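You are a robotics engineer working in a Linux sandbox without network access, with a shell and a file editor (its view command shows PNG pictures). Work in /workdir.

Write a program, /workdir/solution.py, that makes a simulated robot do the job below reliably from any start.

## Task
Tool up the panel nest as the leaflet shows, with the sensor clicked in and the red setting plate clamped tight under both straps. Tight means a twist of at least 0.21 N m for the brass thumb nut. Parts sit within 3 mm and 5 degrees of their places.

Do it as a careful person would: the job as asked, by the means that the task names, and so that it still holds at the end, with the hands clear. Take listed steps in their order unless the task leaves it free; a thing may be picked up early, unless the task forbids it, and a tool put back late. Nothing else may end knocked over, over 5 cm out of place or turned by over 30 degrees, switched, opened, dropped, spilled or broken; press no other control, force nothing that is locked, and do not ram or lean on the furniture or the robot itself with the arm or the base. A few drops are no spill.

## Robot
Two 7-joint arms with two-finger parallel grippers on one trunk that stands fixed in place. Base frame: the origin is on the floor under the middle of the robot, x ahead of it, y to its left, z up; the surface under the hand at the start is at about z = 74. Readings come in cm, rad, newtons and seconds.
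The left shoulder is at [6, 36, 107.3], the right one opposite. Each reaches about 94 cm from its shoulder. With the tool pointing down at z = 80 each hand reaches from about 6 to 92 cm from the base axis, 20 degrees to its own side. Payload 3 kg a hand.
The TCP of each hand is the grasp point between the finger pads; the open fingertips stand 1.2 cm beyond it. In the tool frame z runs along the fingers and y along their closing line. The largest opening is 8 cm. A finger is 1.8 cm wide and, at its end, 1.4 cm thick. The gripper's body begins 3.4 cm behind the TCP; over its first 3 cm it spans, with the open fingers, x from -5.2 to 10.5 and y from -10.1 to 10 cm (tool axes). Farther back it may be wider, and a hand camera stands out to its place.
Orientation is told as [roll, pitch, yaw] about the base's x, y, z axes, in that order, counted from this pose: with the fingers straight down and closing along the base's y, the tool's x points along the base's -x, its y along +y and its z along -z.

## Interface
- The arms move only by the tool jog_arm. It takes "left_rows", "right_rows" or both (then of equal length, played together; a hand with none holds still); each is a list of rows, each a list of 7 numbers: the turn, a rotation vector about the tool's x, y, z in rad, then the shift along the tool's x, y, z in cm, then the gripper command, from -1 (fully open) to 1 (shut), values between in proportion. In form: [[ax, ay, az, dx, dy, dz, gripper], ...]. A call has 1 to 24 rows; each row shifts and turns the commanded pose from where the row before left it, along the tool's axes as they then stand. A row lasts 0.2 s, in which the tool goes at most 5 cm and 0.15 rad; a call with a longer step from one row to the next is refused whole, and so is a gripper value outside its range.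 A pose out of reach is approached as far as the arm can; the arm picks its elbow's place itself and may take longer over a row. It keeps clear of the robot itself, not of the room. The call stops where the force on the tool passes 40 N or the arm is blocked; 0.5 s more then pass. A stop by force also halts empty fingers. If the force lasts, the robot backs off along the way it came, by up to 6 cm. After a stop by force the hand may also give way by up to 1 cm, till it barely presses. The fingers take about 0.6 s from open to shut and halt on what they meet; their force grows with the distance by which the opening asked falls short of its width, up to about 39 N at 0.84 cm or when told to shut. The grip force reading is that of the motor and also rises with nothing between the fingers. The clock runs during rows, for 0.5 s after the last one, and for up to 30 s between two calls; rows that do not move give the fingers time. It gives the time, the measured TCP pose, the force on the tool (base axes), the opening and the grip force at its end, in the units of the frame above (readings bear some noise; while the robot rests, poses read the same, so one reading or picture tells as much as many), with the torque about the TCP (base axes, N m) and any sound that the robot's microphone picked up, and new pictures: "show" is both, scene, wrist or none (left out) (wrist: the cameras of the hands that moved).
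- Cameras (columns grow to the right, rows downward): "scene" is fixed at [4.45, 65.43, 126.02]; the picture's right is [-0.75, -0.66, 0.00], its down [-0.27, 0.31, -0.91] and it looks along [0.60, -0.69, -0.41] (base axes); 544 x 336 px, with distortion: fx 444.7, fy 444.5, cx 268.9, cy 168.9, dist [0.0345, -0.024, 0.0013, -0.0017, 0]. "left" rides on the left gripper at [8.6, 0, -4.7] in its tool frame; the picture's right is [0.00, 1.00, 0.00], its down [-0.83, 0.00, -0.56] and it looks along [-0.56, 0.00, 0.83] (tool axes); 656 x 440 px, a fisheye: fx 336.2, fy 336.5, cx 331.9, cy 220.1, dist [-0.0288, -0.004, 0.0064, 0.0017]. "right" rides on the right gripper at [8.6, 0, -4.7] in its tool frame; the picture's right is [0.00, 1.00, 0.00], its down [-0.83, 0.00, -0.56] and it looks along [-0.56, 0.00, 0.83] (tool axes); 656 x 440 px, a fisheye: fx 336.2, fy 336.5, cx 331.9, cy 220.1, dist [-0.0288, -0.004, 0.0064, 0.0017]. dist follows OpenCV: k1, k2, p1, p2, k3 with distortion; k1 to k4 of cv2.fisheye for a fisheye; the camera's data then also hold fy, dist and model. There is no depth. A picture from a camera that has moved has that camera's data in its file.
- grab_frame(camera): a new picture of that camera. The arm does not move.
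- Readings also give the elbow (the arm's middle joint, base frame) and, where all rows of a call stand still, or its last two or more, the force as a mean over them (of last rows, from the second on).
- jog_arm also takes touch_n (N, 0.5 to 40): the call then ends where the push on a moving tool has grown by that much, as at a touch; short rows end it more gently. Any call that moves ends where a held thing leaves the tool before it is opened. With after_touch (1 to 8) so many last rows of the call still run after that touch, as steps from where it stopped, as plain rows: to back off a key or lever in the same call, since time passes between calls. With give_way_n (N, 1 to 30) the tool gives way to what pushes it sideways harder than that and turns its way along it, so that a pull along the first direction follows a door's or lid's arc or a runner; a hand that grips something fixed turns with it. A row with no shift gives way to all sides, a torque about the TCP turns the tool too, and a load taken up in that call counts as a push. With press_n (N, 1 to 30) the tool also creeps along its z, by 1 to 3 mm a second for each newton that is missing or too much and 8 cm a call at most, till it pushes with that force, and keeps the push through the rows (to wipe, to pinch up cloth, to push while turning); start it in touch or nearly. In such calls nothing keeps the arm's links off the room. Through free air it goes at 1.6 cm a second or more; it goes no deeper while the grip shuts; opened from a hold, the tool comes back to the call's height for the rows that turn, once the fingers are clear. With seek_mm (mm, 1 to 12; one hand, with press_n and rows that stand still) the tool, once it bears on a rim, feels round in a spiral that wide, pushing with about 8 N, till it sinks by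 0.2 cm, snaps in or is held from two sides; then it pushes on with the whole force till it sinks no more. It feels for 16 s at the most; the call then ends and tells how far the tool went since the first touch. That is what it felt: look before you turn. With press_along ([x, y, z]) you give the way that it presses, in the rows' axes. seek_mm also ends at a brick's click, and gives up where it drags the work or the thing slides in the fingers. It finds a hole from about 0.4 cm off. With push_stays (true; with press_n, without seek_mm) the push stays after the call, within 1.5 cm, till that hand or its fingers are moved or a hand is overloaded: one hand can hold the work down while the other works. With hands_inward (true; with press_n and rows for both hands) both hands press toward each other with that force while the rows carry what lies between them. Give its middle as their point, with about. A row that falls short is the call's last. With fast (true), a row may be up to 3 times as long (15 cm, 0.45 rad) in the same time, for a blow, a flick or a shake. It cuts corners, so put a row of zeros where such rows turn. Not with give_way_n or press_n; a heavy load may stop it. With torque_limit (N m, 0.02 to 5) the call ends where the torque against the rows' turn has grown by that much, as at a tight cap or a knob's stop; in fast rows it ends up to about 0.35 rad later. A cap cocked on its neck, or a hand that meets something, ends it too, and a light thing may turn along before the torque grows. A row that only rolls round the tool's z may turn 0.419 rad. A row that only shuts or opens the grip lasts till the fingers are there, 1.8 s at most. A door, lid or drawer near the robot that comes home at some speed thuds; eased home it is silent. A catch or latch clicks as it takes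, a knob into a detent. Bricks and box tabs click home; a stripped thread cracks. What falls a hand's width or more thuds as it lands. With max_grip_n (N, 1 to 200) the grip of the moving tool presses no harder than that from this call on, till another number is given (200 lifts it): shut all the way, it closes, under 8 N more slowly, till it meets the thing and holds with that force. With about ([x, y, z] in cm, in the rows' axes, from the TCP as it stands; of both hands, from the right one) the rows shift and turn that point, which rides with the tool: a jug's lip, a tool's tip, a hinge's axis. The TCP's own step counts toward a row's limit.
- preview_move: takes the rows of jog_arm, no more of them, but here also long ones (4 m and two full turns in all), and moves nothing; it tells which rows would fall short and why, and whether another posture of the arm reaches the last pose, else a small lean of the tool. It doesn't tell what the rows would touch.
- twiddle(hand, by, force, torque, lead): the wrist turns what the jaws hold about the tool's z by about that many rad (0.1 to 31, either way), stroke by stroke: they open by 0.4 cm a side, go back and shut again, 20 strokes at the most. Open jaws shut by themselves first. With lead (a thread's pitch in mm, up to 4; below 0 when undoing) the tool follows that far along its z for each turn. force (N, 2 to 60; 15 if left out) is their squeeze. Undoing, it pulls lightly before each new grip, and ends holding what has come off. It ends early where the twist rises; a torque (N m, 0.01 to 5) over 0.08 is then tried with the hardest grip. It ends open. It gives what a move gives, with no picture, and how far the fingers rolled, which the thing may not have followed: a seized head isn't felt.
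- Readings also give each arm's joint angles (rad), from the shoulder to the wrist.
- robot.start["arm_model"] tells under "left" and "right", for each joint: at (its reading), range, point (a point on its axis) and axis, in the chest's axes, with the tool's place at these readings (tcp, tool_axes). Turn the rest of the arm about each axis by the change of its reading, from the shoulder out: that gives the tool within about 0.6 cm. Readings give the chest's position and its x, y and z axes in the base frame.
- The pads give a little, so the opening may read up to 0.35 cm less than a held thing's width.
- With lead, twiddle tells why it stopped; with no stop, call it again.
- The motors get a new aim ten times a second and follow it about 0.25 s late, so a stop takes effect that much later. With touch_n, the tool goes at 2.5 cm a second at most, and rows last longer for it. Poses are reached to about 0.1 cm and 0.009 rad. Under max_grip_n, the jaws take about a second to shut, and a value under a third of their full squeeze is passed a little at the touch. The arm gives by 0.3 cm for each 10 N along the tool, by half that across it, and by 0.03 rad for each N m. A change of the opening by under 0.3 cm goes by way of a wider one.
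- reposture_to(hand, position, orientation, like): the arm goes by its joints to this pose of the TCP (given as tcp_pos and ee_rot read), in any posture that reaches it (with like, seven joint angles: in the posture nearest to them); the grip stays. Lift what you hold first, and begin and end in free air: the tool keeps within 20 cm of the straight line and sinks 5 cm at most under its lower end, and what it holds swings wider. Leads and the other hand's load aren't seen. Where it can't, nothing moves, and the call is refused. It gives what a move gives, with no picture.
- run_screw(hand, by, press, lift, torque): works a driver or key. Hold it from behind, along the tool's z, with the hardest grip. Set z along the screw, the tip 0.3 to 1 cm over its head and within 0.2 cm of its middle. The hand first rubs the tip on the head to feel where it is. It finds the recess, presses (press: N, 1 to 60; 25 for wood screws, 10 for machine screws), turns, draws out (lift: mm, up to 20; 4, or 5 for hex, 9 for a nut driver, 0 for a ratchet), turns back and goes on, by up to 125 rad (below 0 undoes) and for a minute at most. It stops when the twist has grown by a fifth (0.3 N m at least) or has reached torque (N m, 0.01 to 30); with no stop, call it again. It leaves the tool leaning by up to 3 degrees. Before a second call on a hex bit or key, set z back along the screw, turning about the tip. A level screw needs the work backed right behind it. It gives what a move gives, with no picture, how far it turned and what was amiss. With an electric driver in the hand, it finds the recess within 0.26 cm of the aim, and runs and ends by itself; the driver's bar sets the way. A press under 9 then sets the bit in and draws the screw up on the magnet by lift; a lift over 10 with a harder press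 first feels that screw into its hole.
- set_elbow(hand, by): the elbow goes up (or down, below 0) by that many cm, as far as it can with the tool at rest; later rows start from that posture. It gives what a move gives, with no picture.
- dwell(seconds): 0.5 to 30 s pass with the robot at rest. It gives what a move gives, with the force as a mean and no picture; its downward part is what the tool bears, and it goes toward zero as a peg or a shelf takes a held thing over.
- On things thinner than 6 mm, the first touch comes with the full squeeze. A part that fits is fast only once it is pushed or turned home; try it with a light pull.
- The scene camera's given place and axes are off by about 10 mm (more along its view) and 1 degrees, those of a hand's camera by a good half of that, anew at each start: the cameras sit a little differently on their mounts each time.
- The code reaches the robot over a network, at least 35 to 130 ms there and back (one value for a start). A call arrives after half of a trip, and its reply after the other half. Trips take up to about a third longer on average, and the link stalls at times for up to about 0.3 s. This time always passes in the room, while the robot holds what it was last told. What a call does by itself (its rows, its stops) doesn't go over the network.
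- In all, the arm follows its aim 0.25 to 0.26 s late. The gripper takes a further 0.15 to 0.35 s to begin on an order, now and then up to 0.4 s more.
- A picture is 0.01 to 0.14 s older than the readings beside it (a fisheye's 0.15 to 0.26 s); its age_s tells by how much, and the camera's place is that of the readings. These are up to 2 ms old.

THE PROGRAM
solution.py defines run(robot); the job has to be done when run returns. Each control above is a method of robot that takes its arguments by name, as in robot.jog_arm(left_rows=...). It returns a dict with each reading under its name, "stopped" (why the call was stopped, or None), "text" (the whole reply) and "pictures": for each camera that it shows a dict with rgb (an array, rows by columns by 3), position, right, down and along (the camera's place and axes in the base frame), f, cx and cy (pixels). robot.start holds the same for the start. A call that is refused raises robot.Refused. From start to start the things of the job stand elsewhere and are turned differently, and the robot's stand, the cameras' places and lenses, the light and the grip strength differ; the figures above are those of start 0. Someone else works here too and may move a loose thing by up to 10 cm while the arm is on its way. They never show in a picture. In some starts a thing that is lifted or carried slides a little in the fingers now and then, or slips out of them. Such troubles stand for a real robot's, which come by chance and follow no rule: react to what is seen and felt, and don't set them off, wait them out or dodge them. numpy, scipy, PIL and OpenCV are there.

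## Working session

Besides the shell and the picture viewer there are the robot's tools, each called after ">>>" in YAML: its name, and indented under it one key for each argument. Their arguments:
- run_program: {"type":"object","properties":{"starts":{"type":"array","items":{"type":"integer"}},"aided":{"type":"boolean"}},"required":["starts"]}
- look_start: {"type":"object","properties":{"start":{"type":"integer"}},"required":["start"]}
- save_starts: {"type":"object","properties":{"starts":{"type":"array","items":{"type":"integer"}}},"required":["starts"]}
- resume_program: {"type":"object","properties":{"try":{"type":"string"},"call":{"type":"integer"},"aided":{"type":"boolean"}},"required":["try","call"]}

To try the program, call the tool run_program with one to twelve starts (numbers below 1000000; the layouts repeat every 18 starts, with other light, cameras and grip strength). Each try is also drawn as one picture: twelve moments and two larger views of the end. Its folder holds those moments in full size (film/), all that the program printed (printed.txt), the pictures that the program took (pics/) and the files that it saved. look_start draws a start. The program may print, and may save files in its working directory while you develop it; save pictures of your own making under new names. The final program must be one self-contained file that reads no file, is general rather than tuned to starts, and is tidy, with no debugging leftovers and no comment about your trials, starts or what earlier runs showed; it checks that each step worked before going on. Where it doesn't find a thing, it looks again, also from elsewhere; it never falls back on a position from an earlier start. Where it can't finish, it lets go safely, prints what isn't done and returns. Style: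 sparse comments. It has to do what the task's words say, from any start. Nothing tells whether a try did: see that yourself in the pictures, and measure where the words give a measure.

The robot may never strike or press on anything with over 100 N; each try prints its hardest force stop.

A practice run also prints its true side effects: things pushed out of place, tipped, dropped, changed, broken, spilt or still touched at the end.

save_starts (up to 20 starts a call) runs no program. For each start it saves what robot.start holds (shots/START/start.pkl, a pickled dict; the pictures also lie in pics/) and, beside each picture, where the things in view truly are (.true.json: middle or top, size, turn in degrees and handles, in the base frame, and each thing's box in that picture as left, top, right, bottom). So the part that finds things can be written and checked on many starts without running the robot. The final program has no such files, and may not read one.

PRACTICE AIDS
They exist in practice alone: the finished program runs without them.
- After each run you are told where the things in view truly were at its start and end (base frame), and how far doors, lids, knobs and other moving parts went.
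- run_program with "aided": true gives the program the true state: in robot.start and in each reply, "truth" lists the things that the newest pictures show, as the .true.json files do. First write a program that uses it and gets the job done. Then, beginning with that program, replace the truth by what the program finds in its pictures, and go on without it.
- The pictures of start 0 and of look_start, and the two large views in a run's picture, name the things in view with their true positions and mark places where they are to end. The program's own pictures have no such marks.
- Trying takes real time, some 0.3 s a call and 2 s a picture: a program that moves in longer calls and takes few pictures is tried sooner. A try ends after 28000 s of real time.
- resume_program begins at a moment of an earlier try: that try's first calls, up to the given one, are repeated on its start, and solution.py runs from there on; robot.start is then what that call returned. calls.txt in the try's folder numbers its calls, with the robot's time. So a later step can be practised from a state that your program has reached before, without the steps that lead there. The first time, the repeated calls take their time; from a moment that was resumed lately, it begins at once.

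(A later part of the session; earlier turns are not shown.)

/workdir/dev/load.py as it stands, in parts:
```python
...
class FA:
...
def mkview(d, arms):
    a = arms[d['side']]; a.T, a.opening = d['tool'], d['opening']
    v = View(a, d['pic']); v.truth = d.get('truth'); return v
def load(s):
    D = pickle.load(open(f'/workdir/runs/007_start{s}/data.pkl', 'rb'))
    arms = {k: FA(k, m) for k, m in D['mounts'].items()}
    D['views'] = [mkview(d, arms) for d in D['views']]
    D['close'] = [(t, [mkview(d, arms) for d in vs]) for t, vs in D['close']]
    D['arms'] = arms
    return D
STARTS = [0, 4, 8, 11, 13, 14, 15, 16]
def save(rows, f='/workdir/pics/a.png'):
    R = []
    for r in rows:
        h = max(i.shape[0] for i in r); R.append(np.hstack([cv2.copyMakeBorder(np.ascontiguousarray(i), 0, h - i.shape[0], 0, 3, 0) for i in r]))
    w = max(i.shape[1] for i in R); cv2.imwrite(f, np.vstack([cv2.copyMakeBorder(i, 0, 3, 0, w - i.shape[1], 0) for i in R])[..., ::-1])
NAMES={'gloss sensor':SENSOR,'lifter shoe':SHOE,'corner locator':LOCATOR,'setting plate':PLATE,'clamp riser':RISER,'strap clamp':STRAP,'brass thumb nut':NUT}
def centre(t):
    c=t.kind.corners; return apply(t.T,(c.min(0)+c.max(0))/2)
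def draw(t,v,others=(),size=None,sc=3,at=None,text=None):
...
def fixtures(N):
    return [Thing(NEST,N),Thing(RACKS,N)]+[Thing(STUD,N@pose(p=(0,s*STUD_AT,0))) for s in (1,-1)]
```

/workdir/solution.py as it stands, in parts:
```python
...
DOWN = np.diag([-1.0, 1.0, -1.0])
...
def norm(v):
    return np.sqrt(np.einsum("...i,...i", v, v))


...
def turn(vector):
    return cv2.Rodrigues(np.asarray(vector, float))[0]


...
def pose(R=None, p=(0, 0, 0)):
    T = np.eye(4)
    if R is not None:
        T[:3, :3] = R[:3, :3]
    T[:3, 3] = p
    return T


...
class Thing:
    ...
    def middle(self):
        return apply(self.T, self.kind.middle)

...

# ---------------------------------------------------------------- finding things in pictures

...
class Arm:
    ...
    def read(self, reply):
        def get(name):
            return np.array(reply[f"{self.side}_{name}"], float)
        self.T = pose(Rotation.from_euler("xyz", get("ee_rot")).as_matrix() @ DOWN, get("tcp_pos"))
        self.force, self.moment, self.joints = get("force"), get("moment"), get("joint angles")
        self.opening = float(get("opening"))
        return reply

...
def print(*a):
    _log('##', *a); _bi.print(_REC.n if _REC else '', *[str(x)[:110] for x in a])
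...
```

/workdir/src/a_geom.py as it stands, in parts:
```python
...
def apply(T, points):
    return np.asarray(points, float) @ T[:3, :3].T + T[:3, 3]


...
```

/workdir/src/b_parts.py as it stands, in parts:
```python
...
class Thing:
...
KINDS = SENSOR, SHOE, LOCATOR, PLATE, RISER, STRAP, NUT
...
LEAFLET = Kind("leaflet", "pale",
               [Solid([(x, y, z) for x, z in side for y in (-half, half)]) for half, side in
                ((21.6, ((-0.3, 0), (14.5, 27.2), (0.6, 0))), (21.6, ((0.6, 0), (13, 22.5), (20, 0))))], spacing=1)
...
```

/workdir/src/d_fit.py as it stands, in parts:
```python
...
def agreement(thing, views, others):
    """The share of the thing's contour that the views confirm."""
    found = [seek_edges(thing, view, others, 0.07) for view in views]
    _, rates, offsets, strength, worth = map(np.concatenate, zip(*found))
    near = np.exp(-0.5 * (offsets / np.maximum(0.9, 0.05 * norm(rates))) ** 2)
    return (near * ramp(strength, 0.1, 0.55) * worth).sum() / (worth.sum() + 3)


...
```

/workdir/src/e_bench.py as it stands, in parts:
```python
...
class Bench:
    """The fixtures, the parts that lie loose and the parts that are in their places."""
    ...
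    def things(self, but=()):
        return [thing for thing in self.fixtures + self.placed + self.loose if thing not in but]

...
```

```bash
cd /workdir && sed -i 's/s\/ \\((left|right) hand\\)\/\/;/s\/ \\((left|right) hand\\)\/\/; s\/stops so far[^|]*\\|?\/\/; s\/it sank and bears again, or is held from two sid.*\/SANK\/; s\/; the commanded pose is now.*\/\/;/' dev/lg
dev/lg 008_start1 20 26 | cut -c1-200; echo; dev/lg 008_start0 73 89 | cut -c1-200;  echo; dev/lg 008_start0 135 138 | cut -c1-200; echo; dev/lg 008_start0 450 456 | cut -c1-200; echo; dev/lg 008_start3 526 548 | cut -c1-200
```

```text
20 37s L 1r LOOK [58.01 -20.06 81.93] [0 -0.3 0.01] F [0 0 0] Mz -0.03 o 8.01 
21 39s L 7r [61.79 -16.32 78.98] [-0.01 -0.01 -0.61] F [-5 -20 6] Mz 0.21 o 8.02 
22 40s L 1r LOOK [61.78 -16.31 78.99] [-0.01 -0.01 -0.61] F [-6 -19 6] Mz 0.2 o 8.02 
23 41s L 10r [61.65 -16.17 78.85] [-0.03 -0.03 -0.65] F [1 -1 0] Mz 0.0 o 8.01 stopped in row 2: the force on the tool passed its limit at 40 N (the readings are from after the stop)
24 45s L 15r [61.43 -19.42 85.63] [0 0.1 -2.61] F [0 -1 -1] Mz -0.02 o 8.01 
25 46s L 1r LOOK [61.44 -19.38 85.6 ] [0 0.1 -2.6] F [0 0 0] Mz -0.01 o 8.01 
26 51s L 20r [42.03 49.94 101.79] [0 0.2 0 ] F [0 0 0] Mz 0.03 o 8.01 

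73 131s R 1r LOOK [50.9 3.35 83.36] [0 0 0.01] F [0 0 0] Mz -0.01 o 8.0 
< inspect (v,v) 0s
> taking right lifter shoe[49.78 -3.25 75.58] t0 s0.88 f
< taking (0.26,G(p[0 0 1.36] y[-0.17 0.99 0 ] z[0 0 -1] w1.7 o2.9)) 0s
> pick right lifter shoe[49.78 -3.25 75.58] t0 s0.88 G(p[0 0 1.36] y[-0.17 0.99 0 ] z[0 0 -1] w1.7 o2.9) (v,v)
74 133s R 2r [49.79 -3.24 81.06] [0 0 0.12] F [0 0 0] Mz 0.02 o 8.0 
75 133s R 1r [49.73 -3.23 79.25] [-0.01 0.01 0.12] F [0 0 0] Mz 0.0 o 8.0 
76 135s R 3r [49.77 -3.27 79.17] [-0.01 0.01 0.12] F [0 0 0] Mz 0.01 o 2.88 
77 136s R 1r [49.78 -3.28 78.28] [0 0 0.12] F [-1 -1 0] Mz 0.02 o 2.88 
78 137s R 1r LOOK [49.78 -3.28 78.28] [0 0 0.12] F [-1 0 0] Mz 0.01 o 2.88 
79 138s R 1r [49.76 -3.25 77.57] [0 0 0.13] F [0 0 1] Mz 0.0 o 2.88 
80 139s R 4r {'touch_n': 5} [49.81 -3.24 76.41] [0.01 0 0.12] F [0 1 0] Mz -0.02 o 2.88 
81 140s R 1r [49.79 -3.26 76.28] [0 0 0.12] F [0 0 0] Mz -0.02 o 2.88 
82 140s R 1r [49.8 -3.24 76.4 ] [0 0 0.12] F [0 0 0] Mz 0.01 o 2.88 
83 142s R 3r [49.81 -3.24 76.4 ] [0.01 0 0.12] F [0 1 0] Mz -0.01 o 1.57 
84 143s R 3r [49.81 -3.24 76.4 ] [0.01 0 0.12] F [0 0 0] Mz 0.02 o 1.57 
85 144s R 3r [49.72 -3.24 80.35] [0.01 0 0.12] F [0 0 -1] Mz 0.0 o 1.57 
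> see_held right
86 145s R 1r LOOK [49.71 -3.2 80.38] [0.01 0 0.12] F [0 1 0] Mz 0.02 o 1.57 
 held moved [0.75 0 -0.62] [0 -5.1 0 ] mid [0.78 0 0.17] score 1.00
< fetch right 1s
> seat right ([67 -1.62 75.99],[63 -1.61 75.99],[63 -8.41 75.99],[67 -8.42 75.99])
## the lifter shoe cannot be seated as it is held
87 147s R 3r [49.71 -3.2 80.38] [0.01 0 0.12] F [0 -1 0] Mz 0.01 o 2.58 
88 148s R 2r [49.77 -3.24 85.42] [0.01 0 0.12] F [0 0 -1] Mz 0.02 o 2.58 
> fetch lifter shoe ([67 -1.62 75.99],[63 -1.61 75.99],[63 -8.41 75.99],[67 -8.42 75.99])
> inspect [81 7.51 75.71]
89 151s R 11r [41.94 -49.9 102.09] [0 0.2 0 ] F [0 0 0] Mz -0.01 o 2.58 

135 207s L 3r [53.25 16.84 76.34] [0 -0.01 -2.23] F [0 0 1] Mz -0.01 o 1.58 
136 208s L 3r [53.25 16.85 76.34] [0 -0.01 -2.23] F [0 0 -1] Mz 0.0 o 1.58 
137 209s L 3r [53.21 16.91 80.39] [0 -0.01 -2.23] F [0 -1 1] Mz 0.05 o 0.81 
> see_held left
138 210s L 1r LOOK [53.19 16.89 80.39] [0 -0.01 -2.23] F [0 1 0] Mz 0.02 o 0.04 stopped in row 1: the held thing left the tool
## the lifter shoe slipped out of the fingers

450 620s R 3r [61.44 -44.04 77.95] [0 0 0.33] F [0 0 0] Mz 0.01 o 3.2 
451 621s R 1r [61.4 -43.91 76.91] [0 0.01 0.34] F [-1 0 0] Mz 0.01 o 3.2 
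452 622s R 1r LOOK [61.38 -43.93 76.86] [0 0.01 0.34] F [0 0 0] Mz 0.0 o 3.2 
453 622s R 1r [61.41 -43.92 76.4 ] [0 0 0.34] F [0 0 -1] Mz 0.03 o 3.2 
454 624s R 4r {'touch_n': 5} [61.37 -44.01 75.23] [0 0 0.34] F [-1 0 2] Mz 0.01 o 3.2 stopped in row 4: the force on the tool passed its limit at 40 N (the readings are from after the stop)
455 625s R 1r [61.36 -44.03 75.34] [0 0 0.34] F [0 0 0] Mz 0.03 o 3.2 
456 626s R 1r [61.43 -43.85 75.34] [0 0 0.34] F [0 0 0] Mz 0.01 o 3.2 

526 999s R 3r [61.61 -31.53 80.38] [0.36 0.76 0.12] F [0 1 0] Mz -0.02 o 3.95 
527 1000s R 1r [61.62 -31.13 79.28] [0.36 0.75 0.11] F [0 0 0] Mz 0.01 o 3.95 
528 1001s R 1r LOOK [61.62 -31.15 79.29] [0.36 0.75 0.11] F [0 0 0] Mz 0.02 o 3.95 
529 1001s R 1r [61.41 -31.12 78.79] [0.36 0.76 0.11] F [0 -1 0] Mz -0.01 o 3.95 
530 1003s R 7r {'touch_n': 5} [61.64 -30.46 76.52] [0.37 0.75 0.11] F [0 -1 0] Mz -0.03 o 3.95 
531 1004s R 1r [61.65 -30.46 76.53] [0.37 0.75 0.11] F [-1 0 0] Mz 0.01 o 3.95 
532 1005s R 1r [61.65 -30.44 76.38] [0.36 0.75 0.11] F [1 1 1] Mz 0.02 o 3.95 
533 1006s R 1r [61.65 -30.44 76.45] [0.37 0.75 0.11] F [0 -1 0] Mz 0.01 o 3.95 
534 1007s R 3r [61.65 -30.44 76.44] [0.37 0.75 0.11] F [0 0 0] Mz -0.01 o 2.69 
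535 1008s R 3r [61.65 -30.44 76.44] [0.37 0.75 0.11] F [-1 0 0] Mz 0.01 o 2.69 
536 1009s R 3r [61.7 -30.53 80.6 ] [0.37 0.75 0.11] F [0 -1 0] Mz 0.05 o 2.69 
> see_held right
537 1010s R 1r LOOK [61.73 -30.55 80.58] [0.37 0.75 0.11] F [0 0 0] Mz 0.0 o 2.69 
 held moved [0.65 0 -0.59] [0 -17.8 0 ] mid [0.47 0 0.83] score 1.00
< fetch right 7s
> seat right ([60 -19.45 79.1 ])
538 1013s R 10r [59.72 -19.36 84.26] [0 -0.47 0.01] F [0 0 -2] Mz 0.0 o 2.68 
539 1014s R 1r [60.07 -19.44 83.3 ] [-0.01 -0.48 0 ] F [1 0 0] Mz -0.03 o 2.68 
> see_held right
540 1014s R 1r LOOK [60.07 -19.45 83.26] [-0.01 -0.48 0 ] F [0 0 -1] Mz 0.01 o 2.68 
 held moved [-0.43 0 0.27] [0 5.1 0 ] mid [0.04 0 1.09] score 1.00
541 1015s R 1r [59.43 -19.49 82.91] [0.01 -0.56 0 ] F [0 0 0] Mz 0.03 o 2.69 
542 1016s R 1r [59.55 -19.42 82.49] [0 -0.56 0 ] F [0 0 0] Mz 0.03 o 2.69 
543 1017s R 1r [59.45 -19.5 82.45] [-0.01 -0.56 0 ] F [0 0 -1] Mz 0.01 o 2.69 
544 1018s R 1r [59.45 -19.48 82.5 ] [0.01 -0.56 0 ] F [0 -1 -1] Mz 0.01 o 2.69 
545 1019s R 14r {'touch_n': 4} [59.54 -19.51 82.21] [0.01 -0.56 0 ] F [0 -1 0] Mz -0.03 o 2.66 stopped in row 5: TOUCH
546 1025s R 3r {'press_n': 5, 'seek_mm': 4} [59.26 -19.53 81.79] [0.01 -0.57 0 ] F [-2 0 0] Mz 0.0 o 2.66 went: [-0.26, -0.05, -0.42]|stopped in row 3: SANK
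547 1046s R twiddle {'by': 30, 'force': 20, 'torque': 0.3, 'lead': 1.25} [58.92 -19.55 81.59] [-0.39 -0.43 0.78] F [0 0 0] Mz 0.03 o 0.0 fingers rolled: 2.443|strokes: 2|stopped: the grip shut on noth
> let_go right 4.00 4.00
548 1048s R 3r [58.92 -19.55 81.59] [-0.39 -0.43 0.78] F [0 0 1] Mz 0.0 o 4.0 
```

```bash
cd /workdir && cat > dev/pp.py <<'E'
import sys,glob,cv2,numpy as np
# pp.py [crop] run:call,call ...
args=sys.argv[1:]; crop=args[0]=='crop'; args=args[crop:]
ims=[]
for a in args:
    r,cs=a.split(':')
    for c in cs.split(','):
        lo,hi=(c.split('-')*2)[:2] if '-' not in c else c.split('-')
        for n in range(int(lo),int(hi)+1):
            for f in glob.glob(f'/workdir/runs/{r}/pics/{n:03d}_*.png'):
                im=cv2.imread(f)
                im=cv2.resize(im[230:440,210:455],None,fx=1.5,fy=1.5,interpolation=cv2.INTER_CUBIC) if crop else cv2.resize(im,None,fx=.8,fy=.8,interpolation=cv2.INTER_AREA)
                ims.append(cv2.putText(im,f'{r[9:]}:{n}',(5,15),0,.5,(0,255,255)))
k=min(len(ims),4 if crop else 3)
while len(ims)%k: ims.append(ims[0]*0)
cv2.imwrite('/workdir/pics/a.png',np.vstack([np.hstack(ims[i:i+k]) for i in range(0,len(ims),k)]))
E
python dev/pp.py crop 008_start0:77-87,100-122 008_start1:195-216 008_start3:520-546
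```

```text
(no output)
```

View /workdir/pics/a.png

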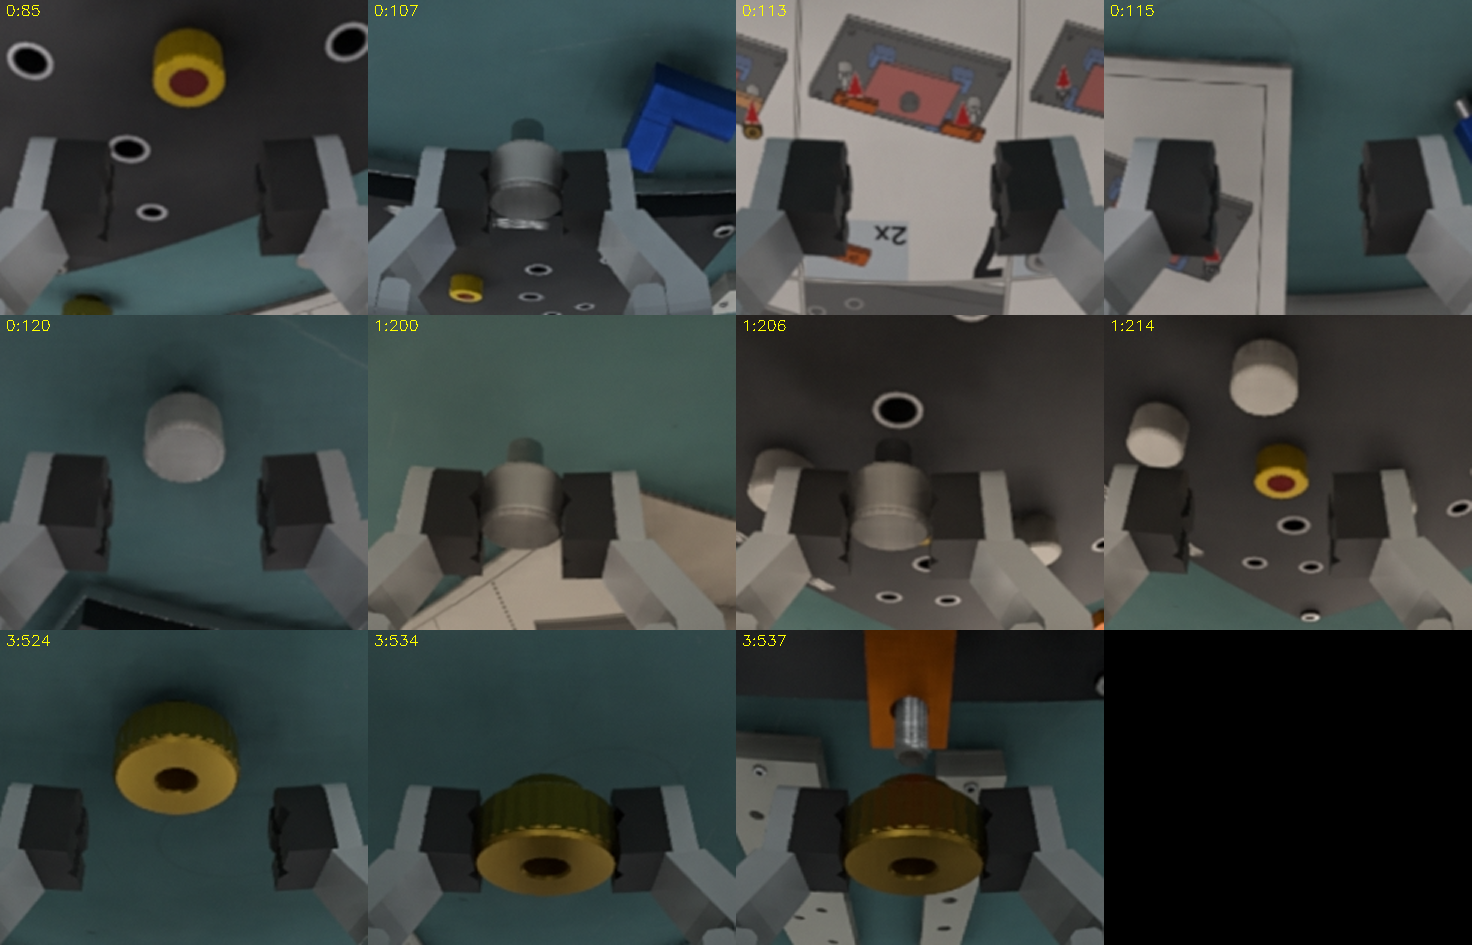

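```bash
cd /workdir && cat > dev/rp.py <<'E'
import pickle, glob, cv2, numpy as np, re
class End(BaseException): pass
def record(run):
    start, calls = pickle.load(open(f'/workdir/runs/{run}/rec.pkl', 'rb'))
    files = sorted((f for f in glob.glob(f'/workdir/runs/{run}/pics/*.png') if '/000_' not in f), key=lambda f: int(f.split('/')[-1].split('_')[0]))
    k = 0
    for name, kw, rep in calls:
        if isinstance(rep, dict):
            for cam, p in rep['pictures'].items():
                p['file'] = files[k] if k < len(files) else None; k += 1
    return start, calls
class Replay:
    is_replay = True
    class Refused(Exception): pass
    def __init__(s, run, upto=10**9):
        s.start, s.calls = record(run); s.n = 0; s.upto = upto
    def __getattr__(s, name):
        def f(**kw):
            if s.n >= min(s.upto, len(s.calls)): raise End()
            nm, kw0, rep = s.calls[s.n]; s.n += 1
            if nm != name or set(kw) != set(kw0): print('DIVERGED at', s.n, nm, name, set(kw), set(kw0)); raise End()
            if isinstance(rep, str): raise s.Refused(rep)
            rep = dict(rep); rep['pictures'] = {c: dict(p, rgb=cv2.imread(p['file'])[..., ::-1]) for c, p in rep['pictures'].items()}
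            return rep
        return f
def program(run):
    ns = {'__name__': 'rp'}; exec(compile(open(f'/workdir/runs/{run}/solution.py').read(), 'sol', 'exec'), ns); return ns
def pack(v): return dict(side=v.arm.side, mount=v.arm.mount, tool=v.tool, opening=v.opening, pic=dict(rgb=v.rgb, f=v.focal[0], fy=v.focal[1], cx=v.middle[0], cy=v.middle[1], dist=v.lens[3::-1]))
E
cat > dev/x1.py <<'E'
import sys; sys.path.insert(0,'/workdir/dev')
from rp import *
for run in sys.argv[1:]:
    ns=program(run); r=Replay(run); J=ns['Job']; out=[]; ns['print']=lambda *a:None
    look=J.look
    def lk(self,arm):
        v=look(self,arm)
        out.append(dict(n=r.n,view=pack(v),held=arm.held and (arm.held.kind.name,arm.held.T),nest=self.bench.nest,leaflet=self.bench.fixtures[-1].T,loose=[(t.kind.name,t.T) for t in self.bench.loose],placed=[(t.kind.name,t.T) for t in self.bench.placed],truth=r.calls[r.n-1][2].get('truth')))
        return v
    J.look=lk
    try: ns['run'](r)
    except End: pass
    print(run,r.n); pickle.dump(out,open(f'/workdir/runs/{run}/looks.pkl','wb'))
E
(python dev/x1.py 008_start0 008_start1 & python dev/x1.py 008_start2 008_start3; wait)
cat > dev/pp.py <<'E'
import sys; sys.path.insert(0,'/workdir/dev')
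from rp import *
# pp.py [crop] run:a-b,c ...
args=sys.argv[1:]; crop=args[0]=='crop'; args=args[crop:]
ims=[]
for a in args:
    r,cs=a.split(':'); calls=record(r)[1]
    for c in cs.split(','):
        lo,hi=(c.split('-')*2)[:2]
        for n in range(int(lo),min(int(hi),len(calls))+1):
            for p in (calls[n-1][2]['pictures'].values() if isinstance(calls[n-1][2],dict) else ()):
                im=cv2.imread(p['file'])
                im=cv2.resize(im[230:440,210:455],None,fx=1.3,fy=1.3,interpolation=cv2.INTER_CUBIC) if crop else cv2.resize(im,None,fx=.75,fy=.75,interpolation=cv2.INTER_AREA)
                ims.append(cv2.putText(im,f'{r[9:]}:{n}',(5,15),0,.5,(0,255,255)))
k=min(len(ims),4 if crop else 3)
while len(ims)%k: ims.append(ims[0]*0)
cv2.imwrite('/workdir/pics/a.png',np.vstack([np.hstack(ims[i:i+k]) for i in range(0,len(ims),k)]))
E
cat > dev/x2.py <<'E'
exec(open('dev/load.py').read()); sys.path.insert(0,'/workdir/dev')
from rp import record
rows=[]
for s in range(4):
    st,calls=record(f'008_start{s}')
    def TT(rep,side): return pose(Rotation.from_euler('xyz',rep[side+'_ee_rot']).as_matrix()@DOWN,rep[side+'_tcp_pos'])
    prev=st; last=None
    for n,(nm,kw,rep) in enumerate(calls):
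        side='left' if 'left_rows' in kw else 'right'
        cur=None
        if nm=='jog_arm' and not rep['stopped'] and 'press_n' not in kw:
            A=TT(prev,side); B=A.copy()
            for r in kw[side+'_rows']: B=B@pose(turn(r[:3]),r[3:6])
            cmd=(B-A)[:3,3]; err=(TT(rep,side)-B)[:3,3]; cur=(cmd,err)
            if last: rows.append(np.r_[cmd,err,last[0],last[1]])
        last=cur; prev=rep
R=np.array(rows); c=norm(R[:,:3])
for lo,hi in ((0,1e-6),(1e-6,.06),(.06,.1),(.1,.2),(.2,.7),(.7,1.5),(1.5,6),(6,99)):
    m=(c>=lo)&(c<hi); print(lo,hi,m.sum(),'err sd',R[m,3:6].std(0),'mean',R[m,3:6].mean(0))
m=(c>1e-6)&(c<.2)&(norm(R[:,6:9])<.2)
for k in range(3):
    A=R[m][:,[k,6+k,9+k]]; co=np.linalg.lstsq(A,R[m,3+k],rcond=None)[0]; print(k,'err ~ cmd,lastcmd,lasterr',co,(R[m,3+k]-A@co).std())
print(R[m][:14,:6].round(2))
E
python dev/x2.py
```

```text
008_start0 545
008_start1 611
008_start2 588
008_start3 551
0 1e-06 674 err sd [0.029 0.036 0.034] mean [ 0.001  0.004 -0.004]
1e-06 0.06 86 err sd [0.041 0.049 0.048] mean [ 0.001 -0.    -0.   ]
0.06 0.1 191 err sd [0.049 0.05  0.049] mean [ 0.001  0.    -0.001]
0.1 0.2 123 err sd [0.048 0.056 0.049] mean [ 0.001 -0.005 -0.008]
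0.2 0.7 207 err sd [0.052 0.056 0.059] mean [ 0.003 -0.     0.006]
0.7 1.5 179 err sd [0.067 0.067 0.068] mean [-0.013 -0.005 -0.009]
1.5 6 245 err sd [0.079 0.084 0.158] mean [-0.012 -0.004 -0.018]
6 99 398 err sd [0.157 0.152 0.165] mean [ 0.009 -0.001  0.004]
0 err ~ cmd,lastcmd,lasterr [-2.788e+11  1.930e-01 -2.788e+11] 0.044369425426029986
1 err ~ cmd,lastcmd,lasterr [ 0.232  0.175 -0.232] 0.04684704459438096
2 err ~ cmd,lastcmd,lasterr [8.629e+10 2.211e-01 8.629e+10] 0.044846395597352276
[[ 0.04  0.02 -0.04 -0.03  0.07 -0.08]
 [ 0.03 -0.07  0.08  0.09 -0.02  0.06]
 [-0.09  0.02 -0.06 -0.01 -0.03 -0.03]
 [-0.01  0.01  0.09  0.02  0.01  0.03]
 [-0.05 -0.02 -0.04 -0.04 -0.06  0.05]
 [ 0.04  0.06 -0.05  0.    0.02 -0.08]
 [-0.   -0.02  0.08  0.01  0.01  0.02]
 [-0.1  -0.06  0.06  0.01 -0.04  0.06]
 [-0.01  0.04 -0.06 -0.07  0.   -0.06]
 [ 0.07 -0.    0.06 -0.07 -0.01 -0.05]
 [-0.02  0.04  0.05  0.02  0.01  0.02]
 [-0.07  0.    0.02 -0.05 -0.02  0.05]
 [ 0.05  0.02 -0.05 -0.05 -0.02  0.05]
 [ 0.05  0.02 -0.05  0.03  0.07 -0.07]]
```

```bash
cd /workdir && cat >> dev/load.py <<'E'
KN={k.name:k for k in KINDS}
def looks(run):
    out=pickle.load(open(f'/workdir/runs/{run}/looks.pkl','rb'))
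    for o in out:
        d=o['view']; o['view']=v=mkview(d,{d['side']:FA(d['side'],d['mount'])})
        o['B']=B=Bench(o['nest']); B.fixtures.append(Thing(LEAFLET,o['leaflet'])); v.fixtures=B.fixtures
        B.loose=[Thing(KN[n],T) for n,T in o['loose']]; B.placed=[Thing(KN[n],T) for n,T in o['placed']]
        if o['held']: o['held']=Thing(KN[o['held'][0]],o['held'][1])
    return out
E
cat > dev/x3.py <<'E'
exec(open('dev/load.py').read())
ims=[]
for s in range(4):
    first=None
    for o in looks(f'008_start{s}'):
        if not o['held']: first=None; continue
        first=first or o['held']; v=o['view']; t=Thing(first.kind,v.tool@first.T)
        tr=[q for q in o['truth'] if NAMES.get(q['name']) is t.kind and norm(centre(t)-q['centre'])<2]
        a=agreement(t,[v],o['B'].things())
        if tr:
            d=(tr[0]['centre']-centre(t))@v.tool[:3,:3]; dt=tr[0]['tilt']-np.degrees(t.tilt)
        if not tr or norm(d)>.14 or abs(dt)>2 or a<.45:
            print(s,o['n'],t.kind.name,'%.2f'%a,(d.round(2),round(dt)) if tr else None)
            ims.append(draw(t,v,size=130,sc=195,at=apply(v.tool,[0,0,.8]),text=f"{s}:{o['n']} {a:.2f}"))
save([ims[i:i+8] for i in range(0,len(ims),8)])
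E
python dev/x3.py
```

```text
0 57 sensor 0.16 (array([-0.03,  0.01,  0.22]), 0)
0 192 lifter shoe 0.15 (array([-0.03,  0.  , -0.16]), 0)
0 197 lifter shoe 0.12 (array([-0.04, -0.01, -0.17]), 1)
0 268 corner locator 0.70 (array([ 0.1 ,  0.04, -0.14]), 0)
0 321 setting plate 0.83 (array([ 0.1 , -0.01, -0.12]), 0)
1 205 corner locator 0.81 (array([ 0.09, -0.01, -0.16]), 0)
1 210 corner locator 0.73 (array([-0.02,  0.04, -0.14]), 0)
1 240 corner locator 0.83 (array([-0.08, -0.02, -0.12]), 0)
1 246 corner locator 0.26 (array([-0.06, -0.02,  0.03]), 4)
1 450 strap clamp 0.40 (array([0.05, 0.01, 0.1 ]), 4)
2 60 sensor 0.85 (array([0.14, 0.01, 0.01]), 0)
2 90 lifter shoe 0.53 (array([ 0.14, -0.  , -0.06]), 0)
2 124 lifter shoe 0.41 (array([ 0.12, -0.05, -0.13]), 0)
2 129 lifter shoe 0.18 (array([ 0.01, -0.04,  0.16]), 0)
3 537 thumb nut 0.44 (array([-0.03,  0.06, -0.02]), 0)
3 540 thumb nut 0.24 (array([0.03, 0.06, 0.01]), 0)
```

View /workdir/pics/a.png

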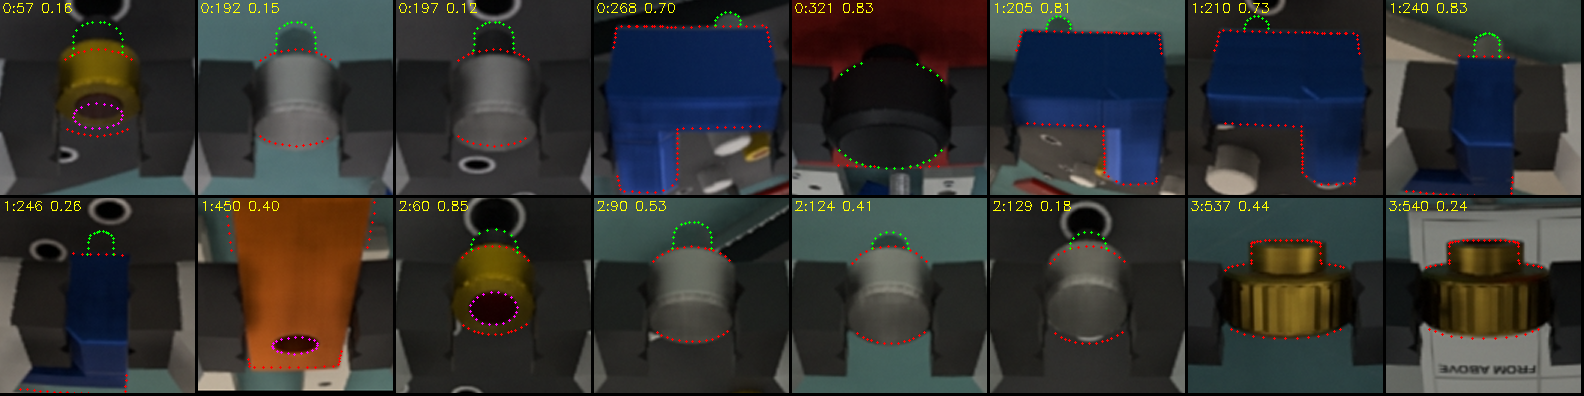

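```bash
cd /workdir && dev/lg 008_start1 102 120 | cut -c1-150; cat > dev/tr.py <<'E'
import sys; sys.path.insert(0,'/workdir/dev')
from rp import *
st,calls=record(sys.argv[1]); a,b=int(sys.argv[2]),int(sys.argv[3]); last=None
for n in range(a,b+1):
    t=calls[n-1][2].get('truth')
    if t and calls[n-1][2]['pictures']:
        cur=[(q['centre'],q['tilt']) for q in t if sys.argv[4] in q['name']]
        if cur!=last: print(n,cur)
        last=cur
E
python dev/tr.py 008_start1 100 125 shoe; python dev/tr.py 008_start3 460 470 nut; python - <<'E'
import sys; sys.path.insert(0,'/workdir/dev')
from rp import *
for s in (1,2):
    st,calls=record(f'008_start{s}')
    for side in ('left','right'):
        print(s,side,np.round(calls[1][2][side+'_joint angles'],2),np.round(calls[-1][2][side+'_joint angles'],2))
print({k:v for k,v in [c for c in calls if c[0]=='twiddle'][3][2].items() if not k.startswith(('left','right','truth','text','chest'))})
print({k:v for k,v in calls[67][2].items() if not k.startswith(('left_','right_','truth','text','chest'))})
E
```

```text
102 166s R 11r [41.82 -50.3 101.98] [0 0.2 0 ] F [-1 -1 -1] Mz 0.02 o 2.9 
103 170s L 14r [71.37 -3.96 84.66] [0 0.01 -0.99] F [0 0 1] Mz 0.03 o 2.75 
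104 171s L 1r LOOK [71.42 -3.92 84.63] [0 0 -0.99] F [0 0 0] Mz -0.01 o 2.75 
105 172s L 4r [77.95 8.09 83.66] [0 0 -0.49] F [0 -1 0] Mz 0.0 o 2.75 
106 173s L 1r LOOK [77.98 8.19 83.67] [0 0 -0.49] F [0 0 -1] Mz 0.0 o 2.75 
< inspect (v,v) 0s
> taking left lifter shoe[74.32 2.92 75.65] t0 s0.90 f
< taking (0.15,G(p[0 0 1.36] y[0.49 0.87 0 ] z[0 0 -1] w1.7 o2.9)) 0s
> pick left lifter shoe[74.32 2.92 75.65] t0 s0.90 G(p[0 0 1.36] y[0.49 0.87 0 ] z[0 0 -1] w1.7 o2.9) (v,v)
107 174s L 2r [74.66 2.89 79.07] [0 -0.01 -0.62] F [2 0 0] Mz 0.0 o 2.75 
108 176s L 3r [74.59 2.9 79.21] [0 -0.01 -0.62] F [0 -1 0] Mz 0.01 o 2.87 
109 177s L 1r [74.25 3 78.19] [0 0 -0.62] F [0 0 0] Mz 0.02 o 2.87 
110 178s L 1r LOOK [74.24 2.99 78.18] [0 0.01 -0.62] F [1 0 0] Mz -0.03 o 2.87 
## the lifter shoe is no longer where it was
111 179s L 3r [74.24 2.99 78.18] [0 0.01 -0.62] F [1 0 -1] Mz 0.01 o 3.9 
112 180s L 2r [74.22 3.13 83.2 ] [0 0.01 -0.62] F [-1 0 0] Mz 0.04 o 3.9 
> fetch lifter shoe ([62.01 -6.55 75.99],[58.01 -13.35 75.99],[62.01 -13.35 75.99])
> inspect [74.32 2.92 75.65]
113 182s L 2r [74.12 -4.65 85.02] [0 0.01 -0.62] F [0 0 1] Mz 0.0 o 3.9 
114 182s L 1r LOOK [74.14 -4.64 85.04] [0 0.01 -0.62] F [0 -1 0] Mz 0.01 o 3.9 
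115 184s L 4r [76.04 9.16 83.37] [-0.01 -0.01 -0.12] F [-1 0 0] Mz 0.02 o 3.9 
116 184s L 1r LOOK [76.06 9.2 83.35] [0 -0.01 -0.12] F [0 1 1] Mz -0.03 o 3.9 
< inspect (v,v) 1s
## the lifter shoe is no longer where it was
117 186s L 3r [76.06 9.2 83.35] [0 -0.01 -0.12] F [1 0 0] Mz 0.01 o 4.87 
118 187s L 2r [75.82 9.32 88.33] [0 -0.01 -0.12] F [0 0 0] Mz -0.01 o 4.87 
> fetch lifter shoe ([62.01 -6.55 75.99],[58.01 -13.35 75.99],[62.01 -13.35 75.99])
> inspect [45.02 14.64 75.62]
119 189s L 6r [48.38 7.56 84.77] [0 -0.01 -0.12] F [-1 0 0] Mz 0.02 o 4.87 
120 190s L 1r LOOK [48.4 7.6 84.76] [0 0 -0.12] F [-1 1 0] Mz -0.05 o 4.87 
101 [([73.9, 23.1, 75.2], 0), ([45.0, 14.6, 75.2], 0), ([74.3, 2.9, 75.2], 0), ([58.0, -6.6, 76.0], 0)]
110 [([73.9, 23.1, 75.2], 0), ([45.0, 14.6, 75.2], 0), ([69.4, 0.8, 74.9], 90), ([58.0, -6.6, 76.0], 0)]
469 [([61.0, -30.1, 75.4], 90), ([77.0, -45.1, 74.9], 0)]
1 left [-0.07 -0.34 -0.26  2.53 -0.16  1.14 -0.22] [-0.6  -0.34  0.25  2.52  0.01  1.13 -0.38]
1 right [-0.13 -0.32 -0.2   2.52 -0.13  1.13 -0.24] [-0.18 -0.32 -0.16  2.53 -0.12  1.12 -0.26]
2 left [-0.13 -0.33 -0.21  2.52 -0.14  1.14 -0.25] [-1.12 -0.44  0.74  2.52  0.23  1.16 -0.56]
2 right [-0.06 -0.33 -0.27  2.52 -0.16  1.13 -0.23] [ 0.7  -0.59 -0.97  2.5  -0.53  1.27  0.09]
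{'stopped': 'the twist at the wrist rose to the torque asked for', 'time_s': 1022.2, 'fingers rolled': 11.973, 'strokes': 8, 'pictures': {}}
{'stopped': 'stopped in row 3 (left hand): it sank and bears again, or is held from two sides; the commanded pose is now the measured one', 'time_s': 119.2, "left joints allow a turn about the tool's z of": [4.014, -2.443], 'the left tool went since the first touch': [-0.04, 0.1, -1.0], 'heard': 'snap', 'stopped in row 3 (left hand)': 'it sank and bears again, or is held from two sides; the commanded pose is now the measured one', 'pictures': {}}
```

```bash
cd /workdir && cat > dev/mv.py <<'E'
import sys; sys.path.insert(0,'/workdir/dev')
from rp import *
for run in sys.argv[1:]:
    st,calls=record(run); known=[]; out=[]
    for n,(nm,kw,rep) in enumerate(calls,1):
        if not isinstance(rep,dict) or not rep['pictures']: continue
        for q in rep.get('truth') or []:
            c=np.array(q['centre'])
            if not any(k[0]==q['name'] and np.linalg.norm(k[1]-c)<.35 for k in known):
                known.append((q['name'],c))
                d=min(np.linalg.norm(c-rep[s+'_tcp_pos']) for s in ('left','right'))
                if n>30 and d>2.6 and c[2]<75.9: out.append(f"{n} {q['name'][-7:]} {q['centre']} t{q['tilt']}")
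    print(run,' | '.join(out))
E
python dev/mv.py 008_start{0,1,2,3}; python dev/pp.py 008_start1:106,110,114,116 008_start3:520-528
```

```text
008_start0 91 er shoe [49.5, -0.5, 74.9] t90 | 252 er shoe [46.9, 0.7, 74.9] t90 | 252 locator [46.7, -7.6, 74.8] t90 | 441 p clamp [61.2, -44.0, 74.5] t0
008_start1 110 er shoe [69.4, 0.8, 74.9] t90 | 553 umb nut [53.6, -30.3, 75.2] t46
008_start2 
008_start3 469 umb nut [61.0, -30.1, 75.4] t90 | 550 umb nut [56.1, -33.2, 74.9] t180
```

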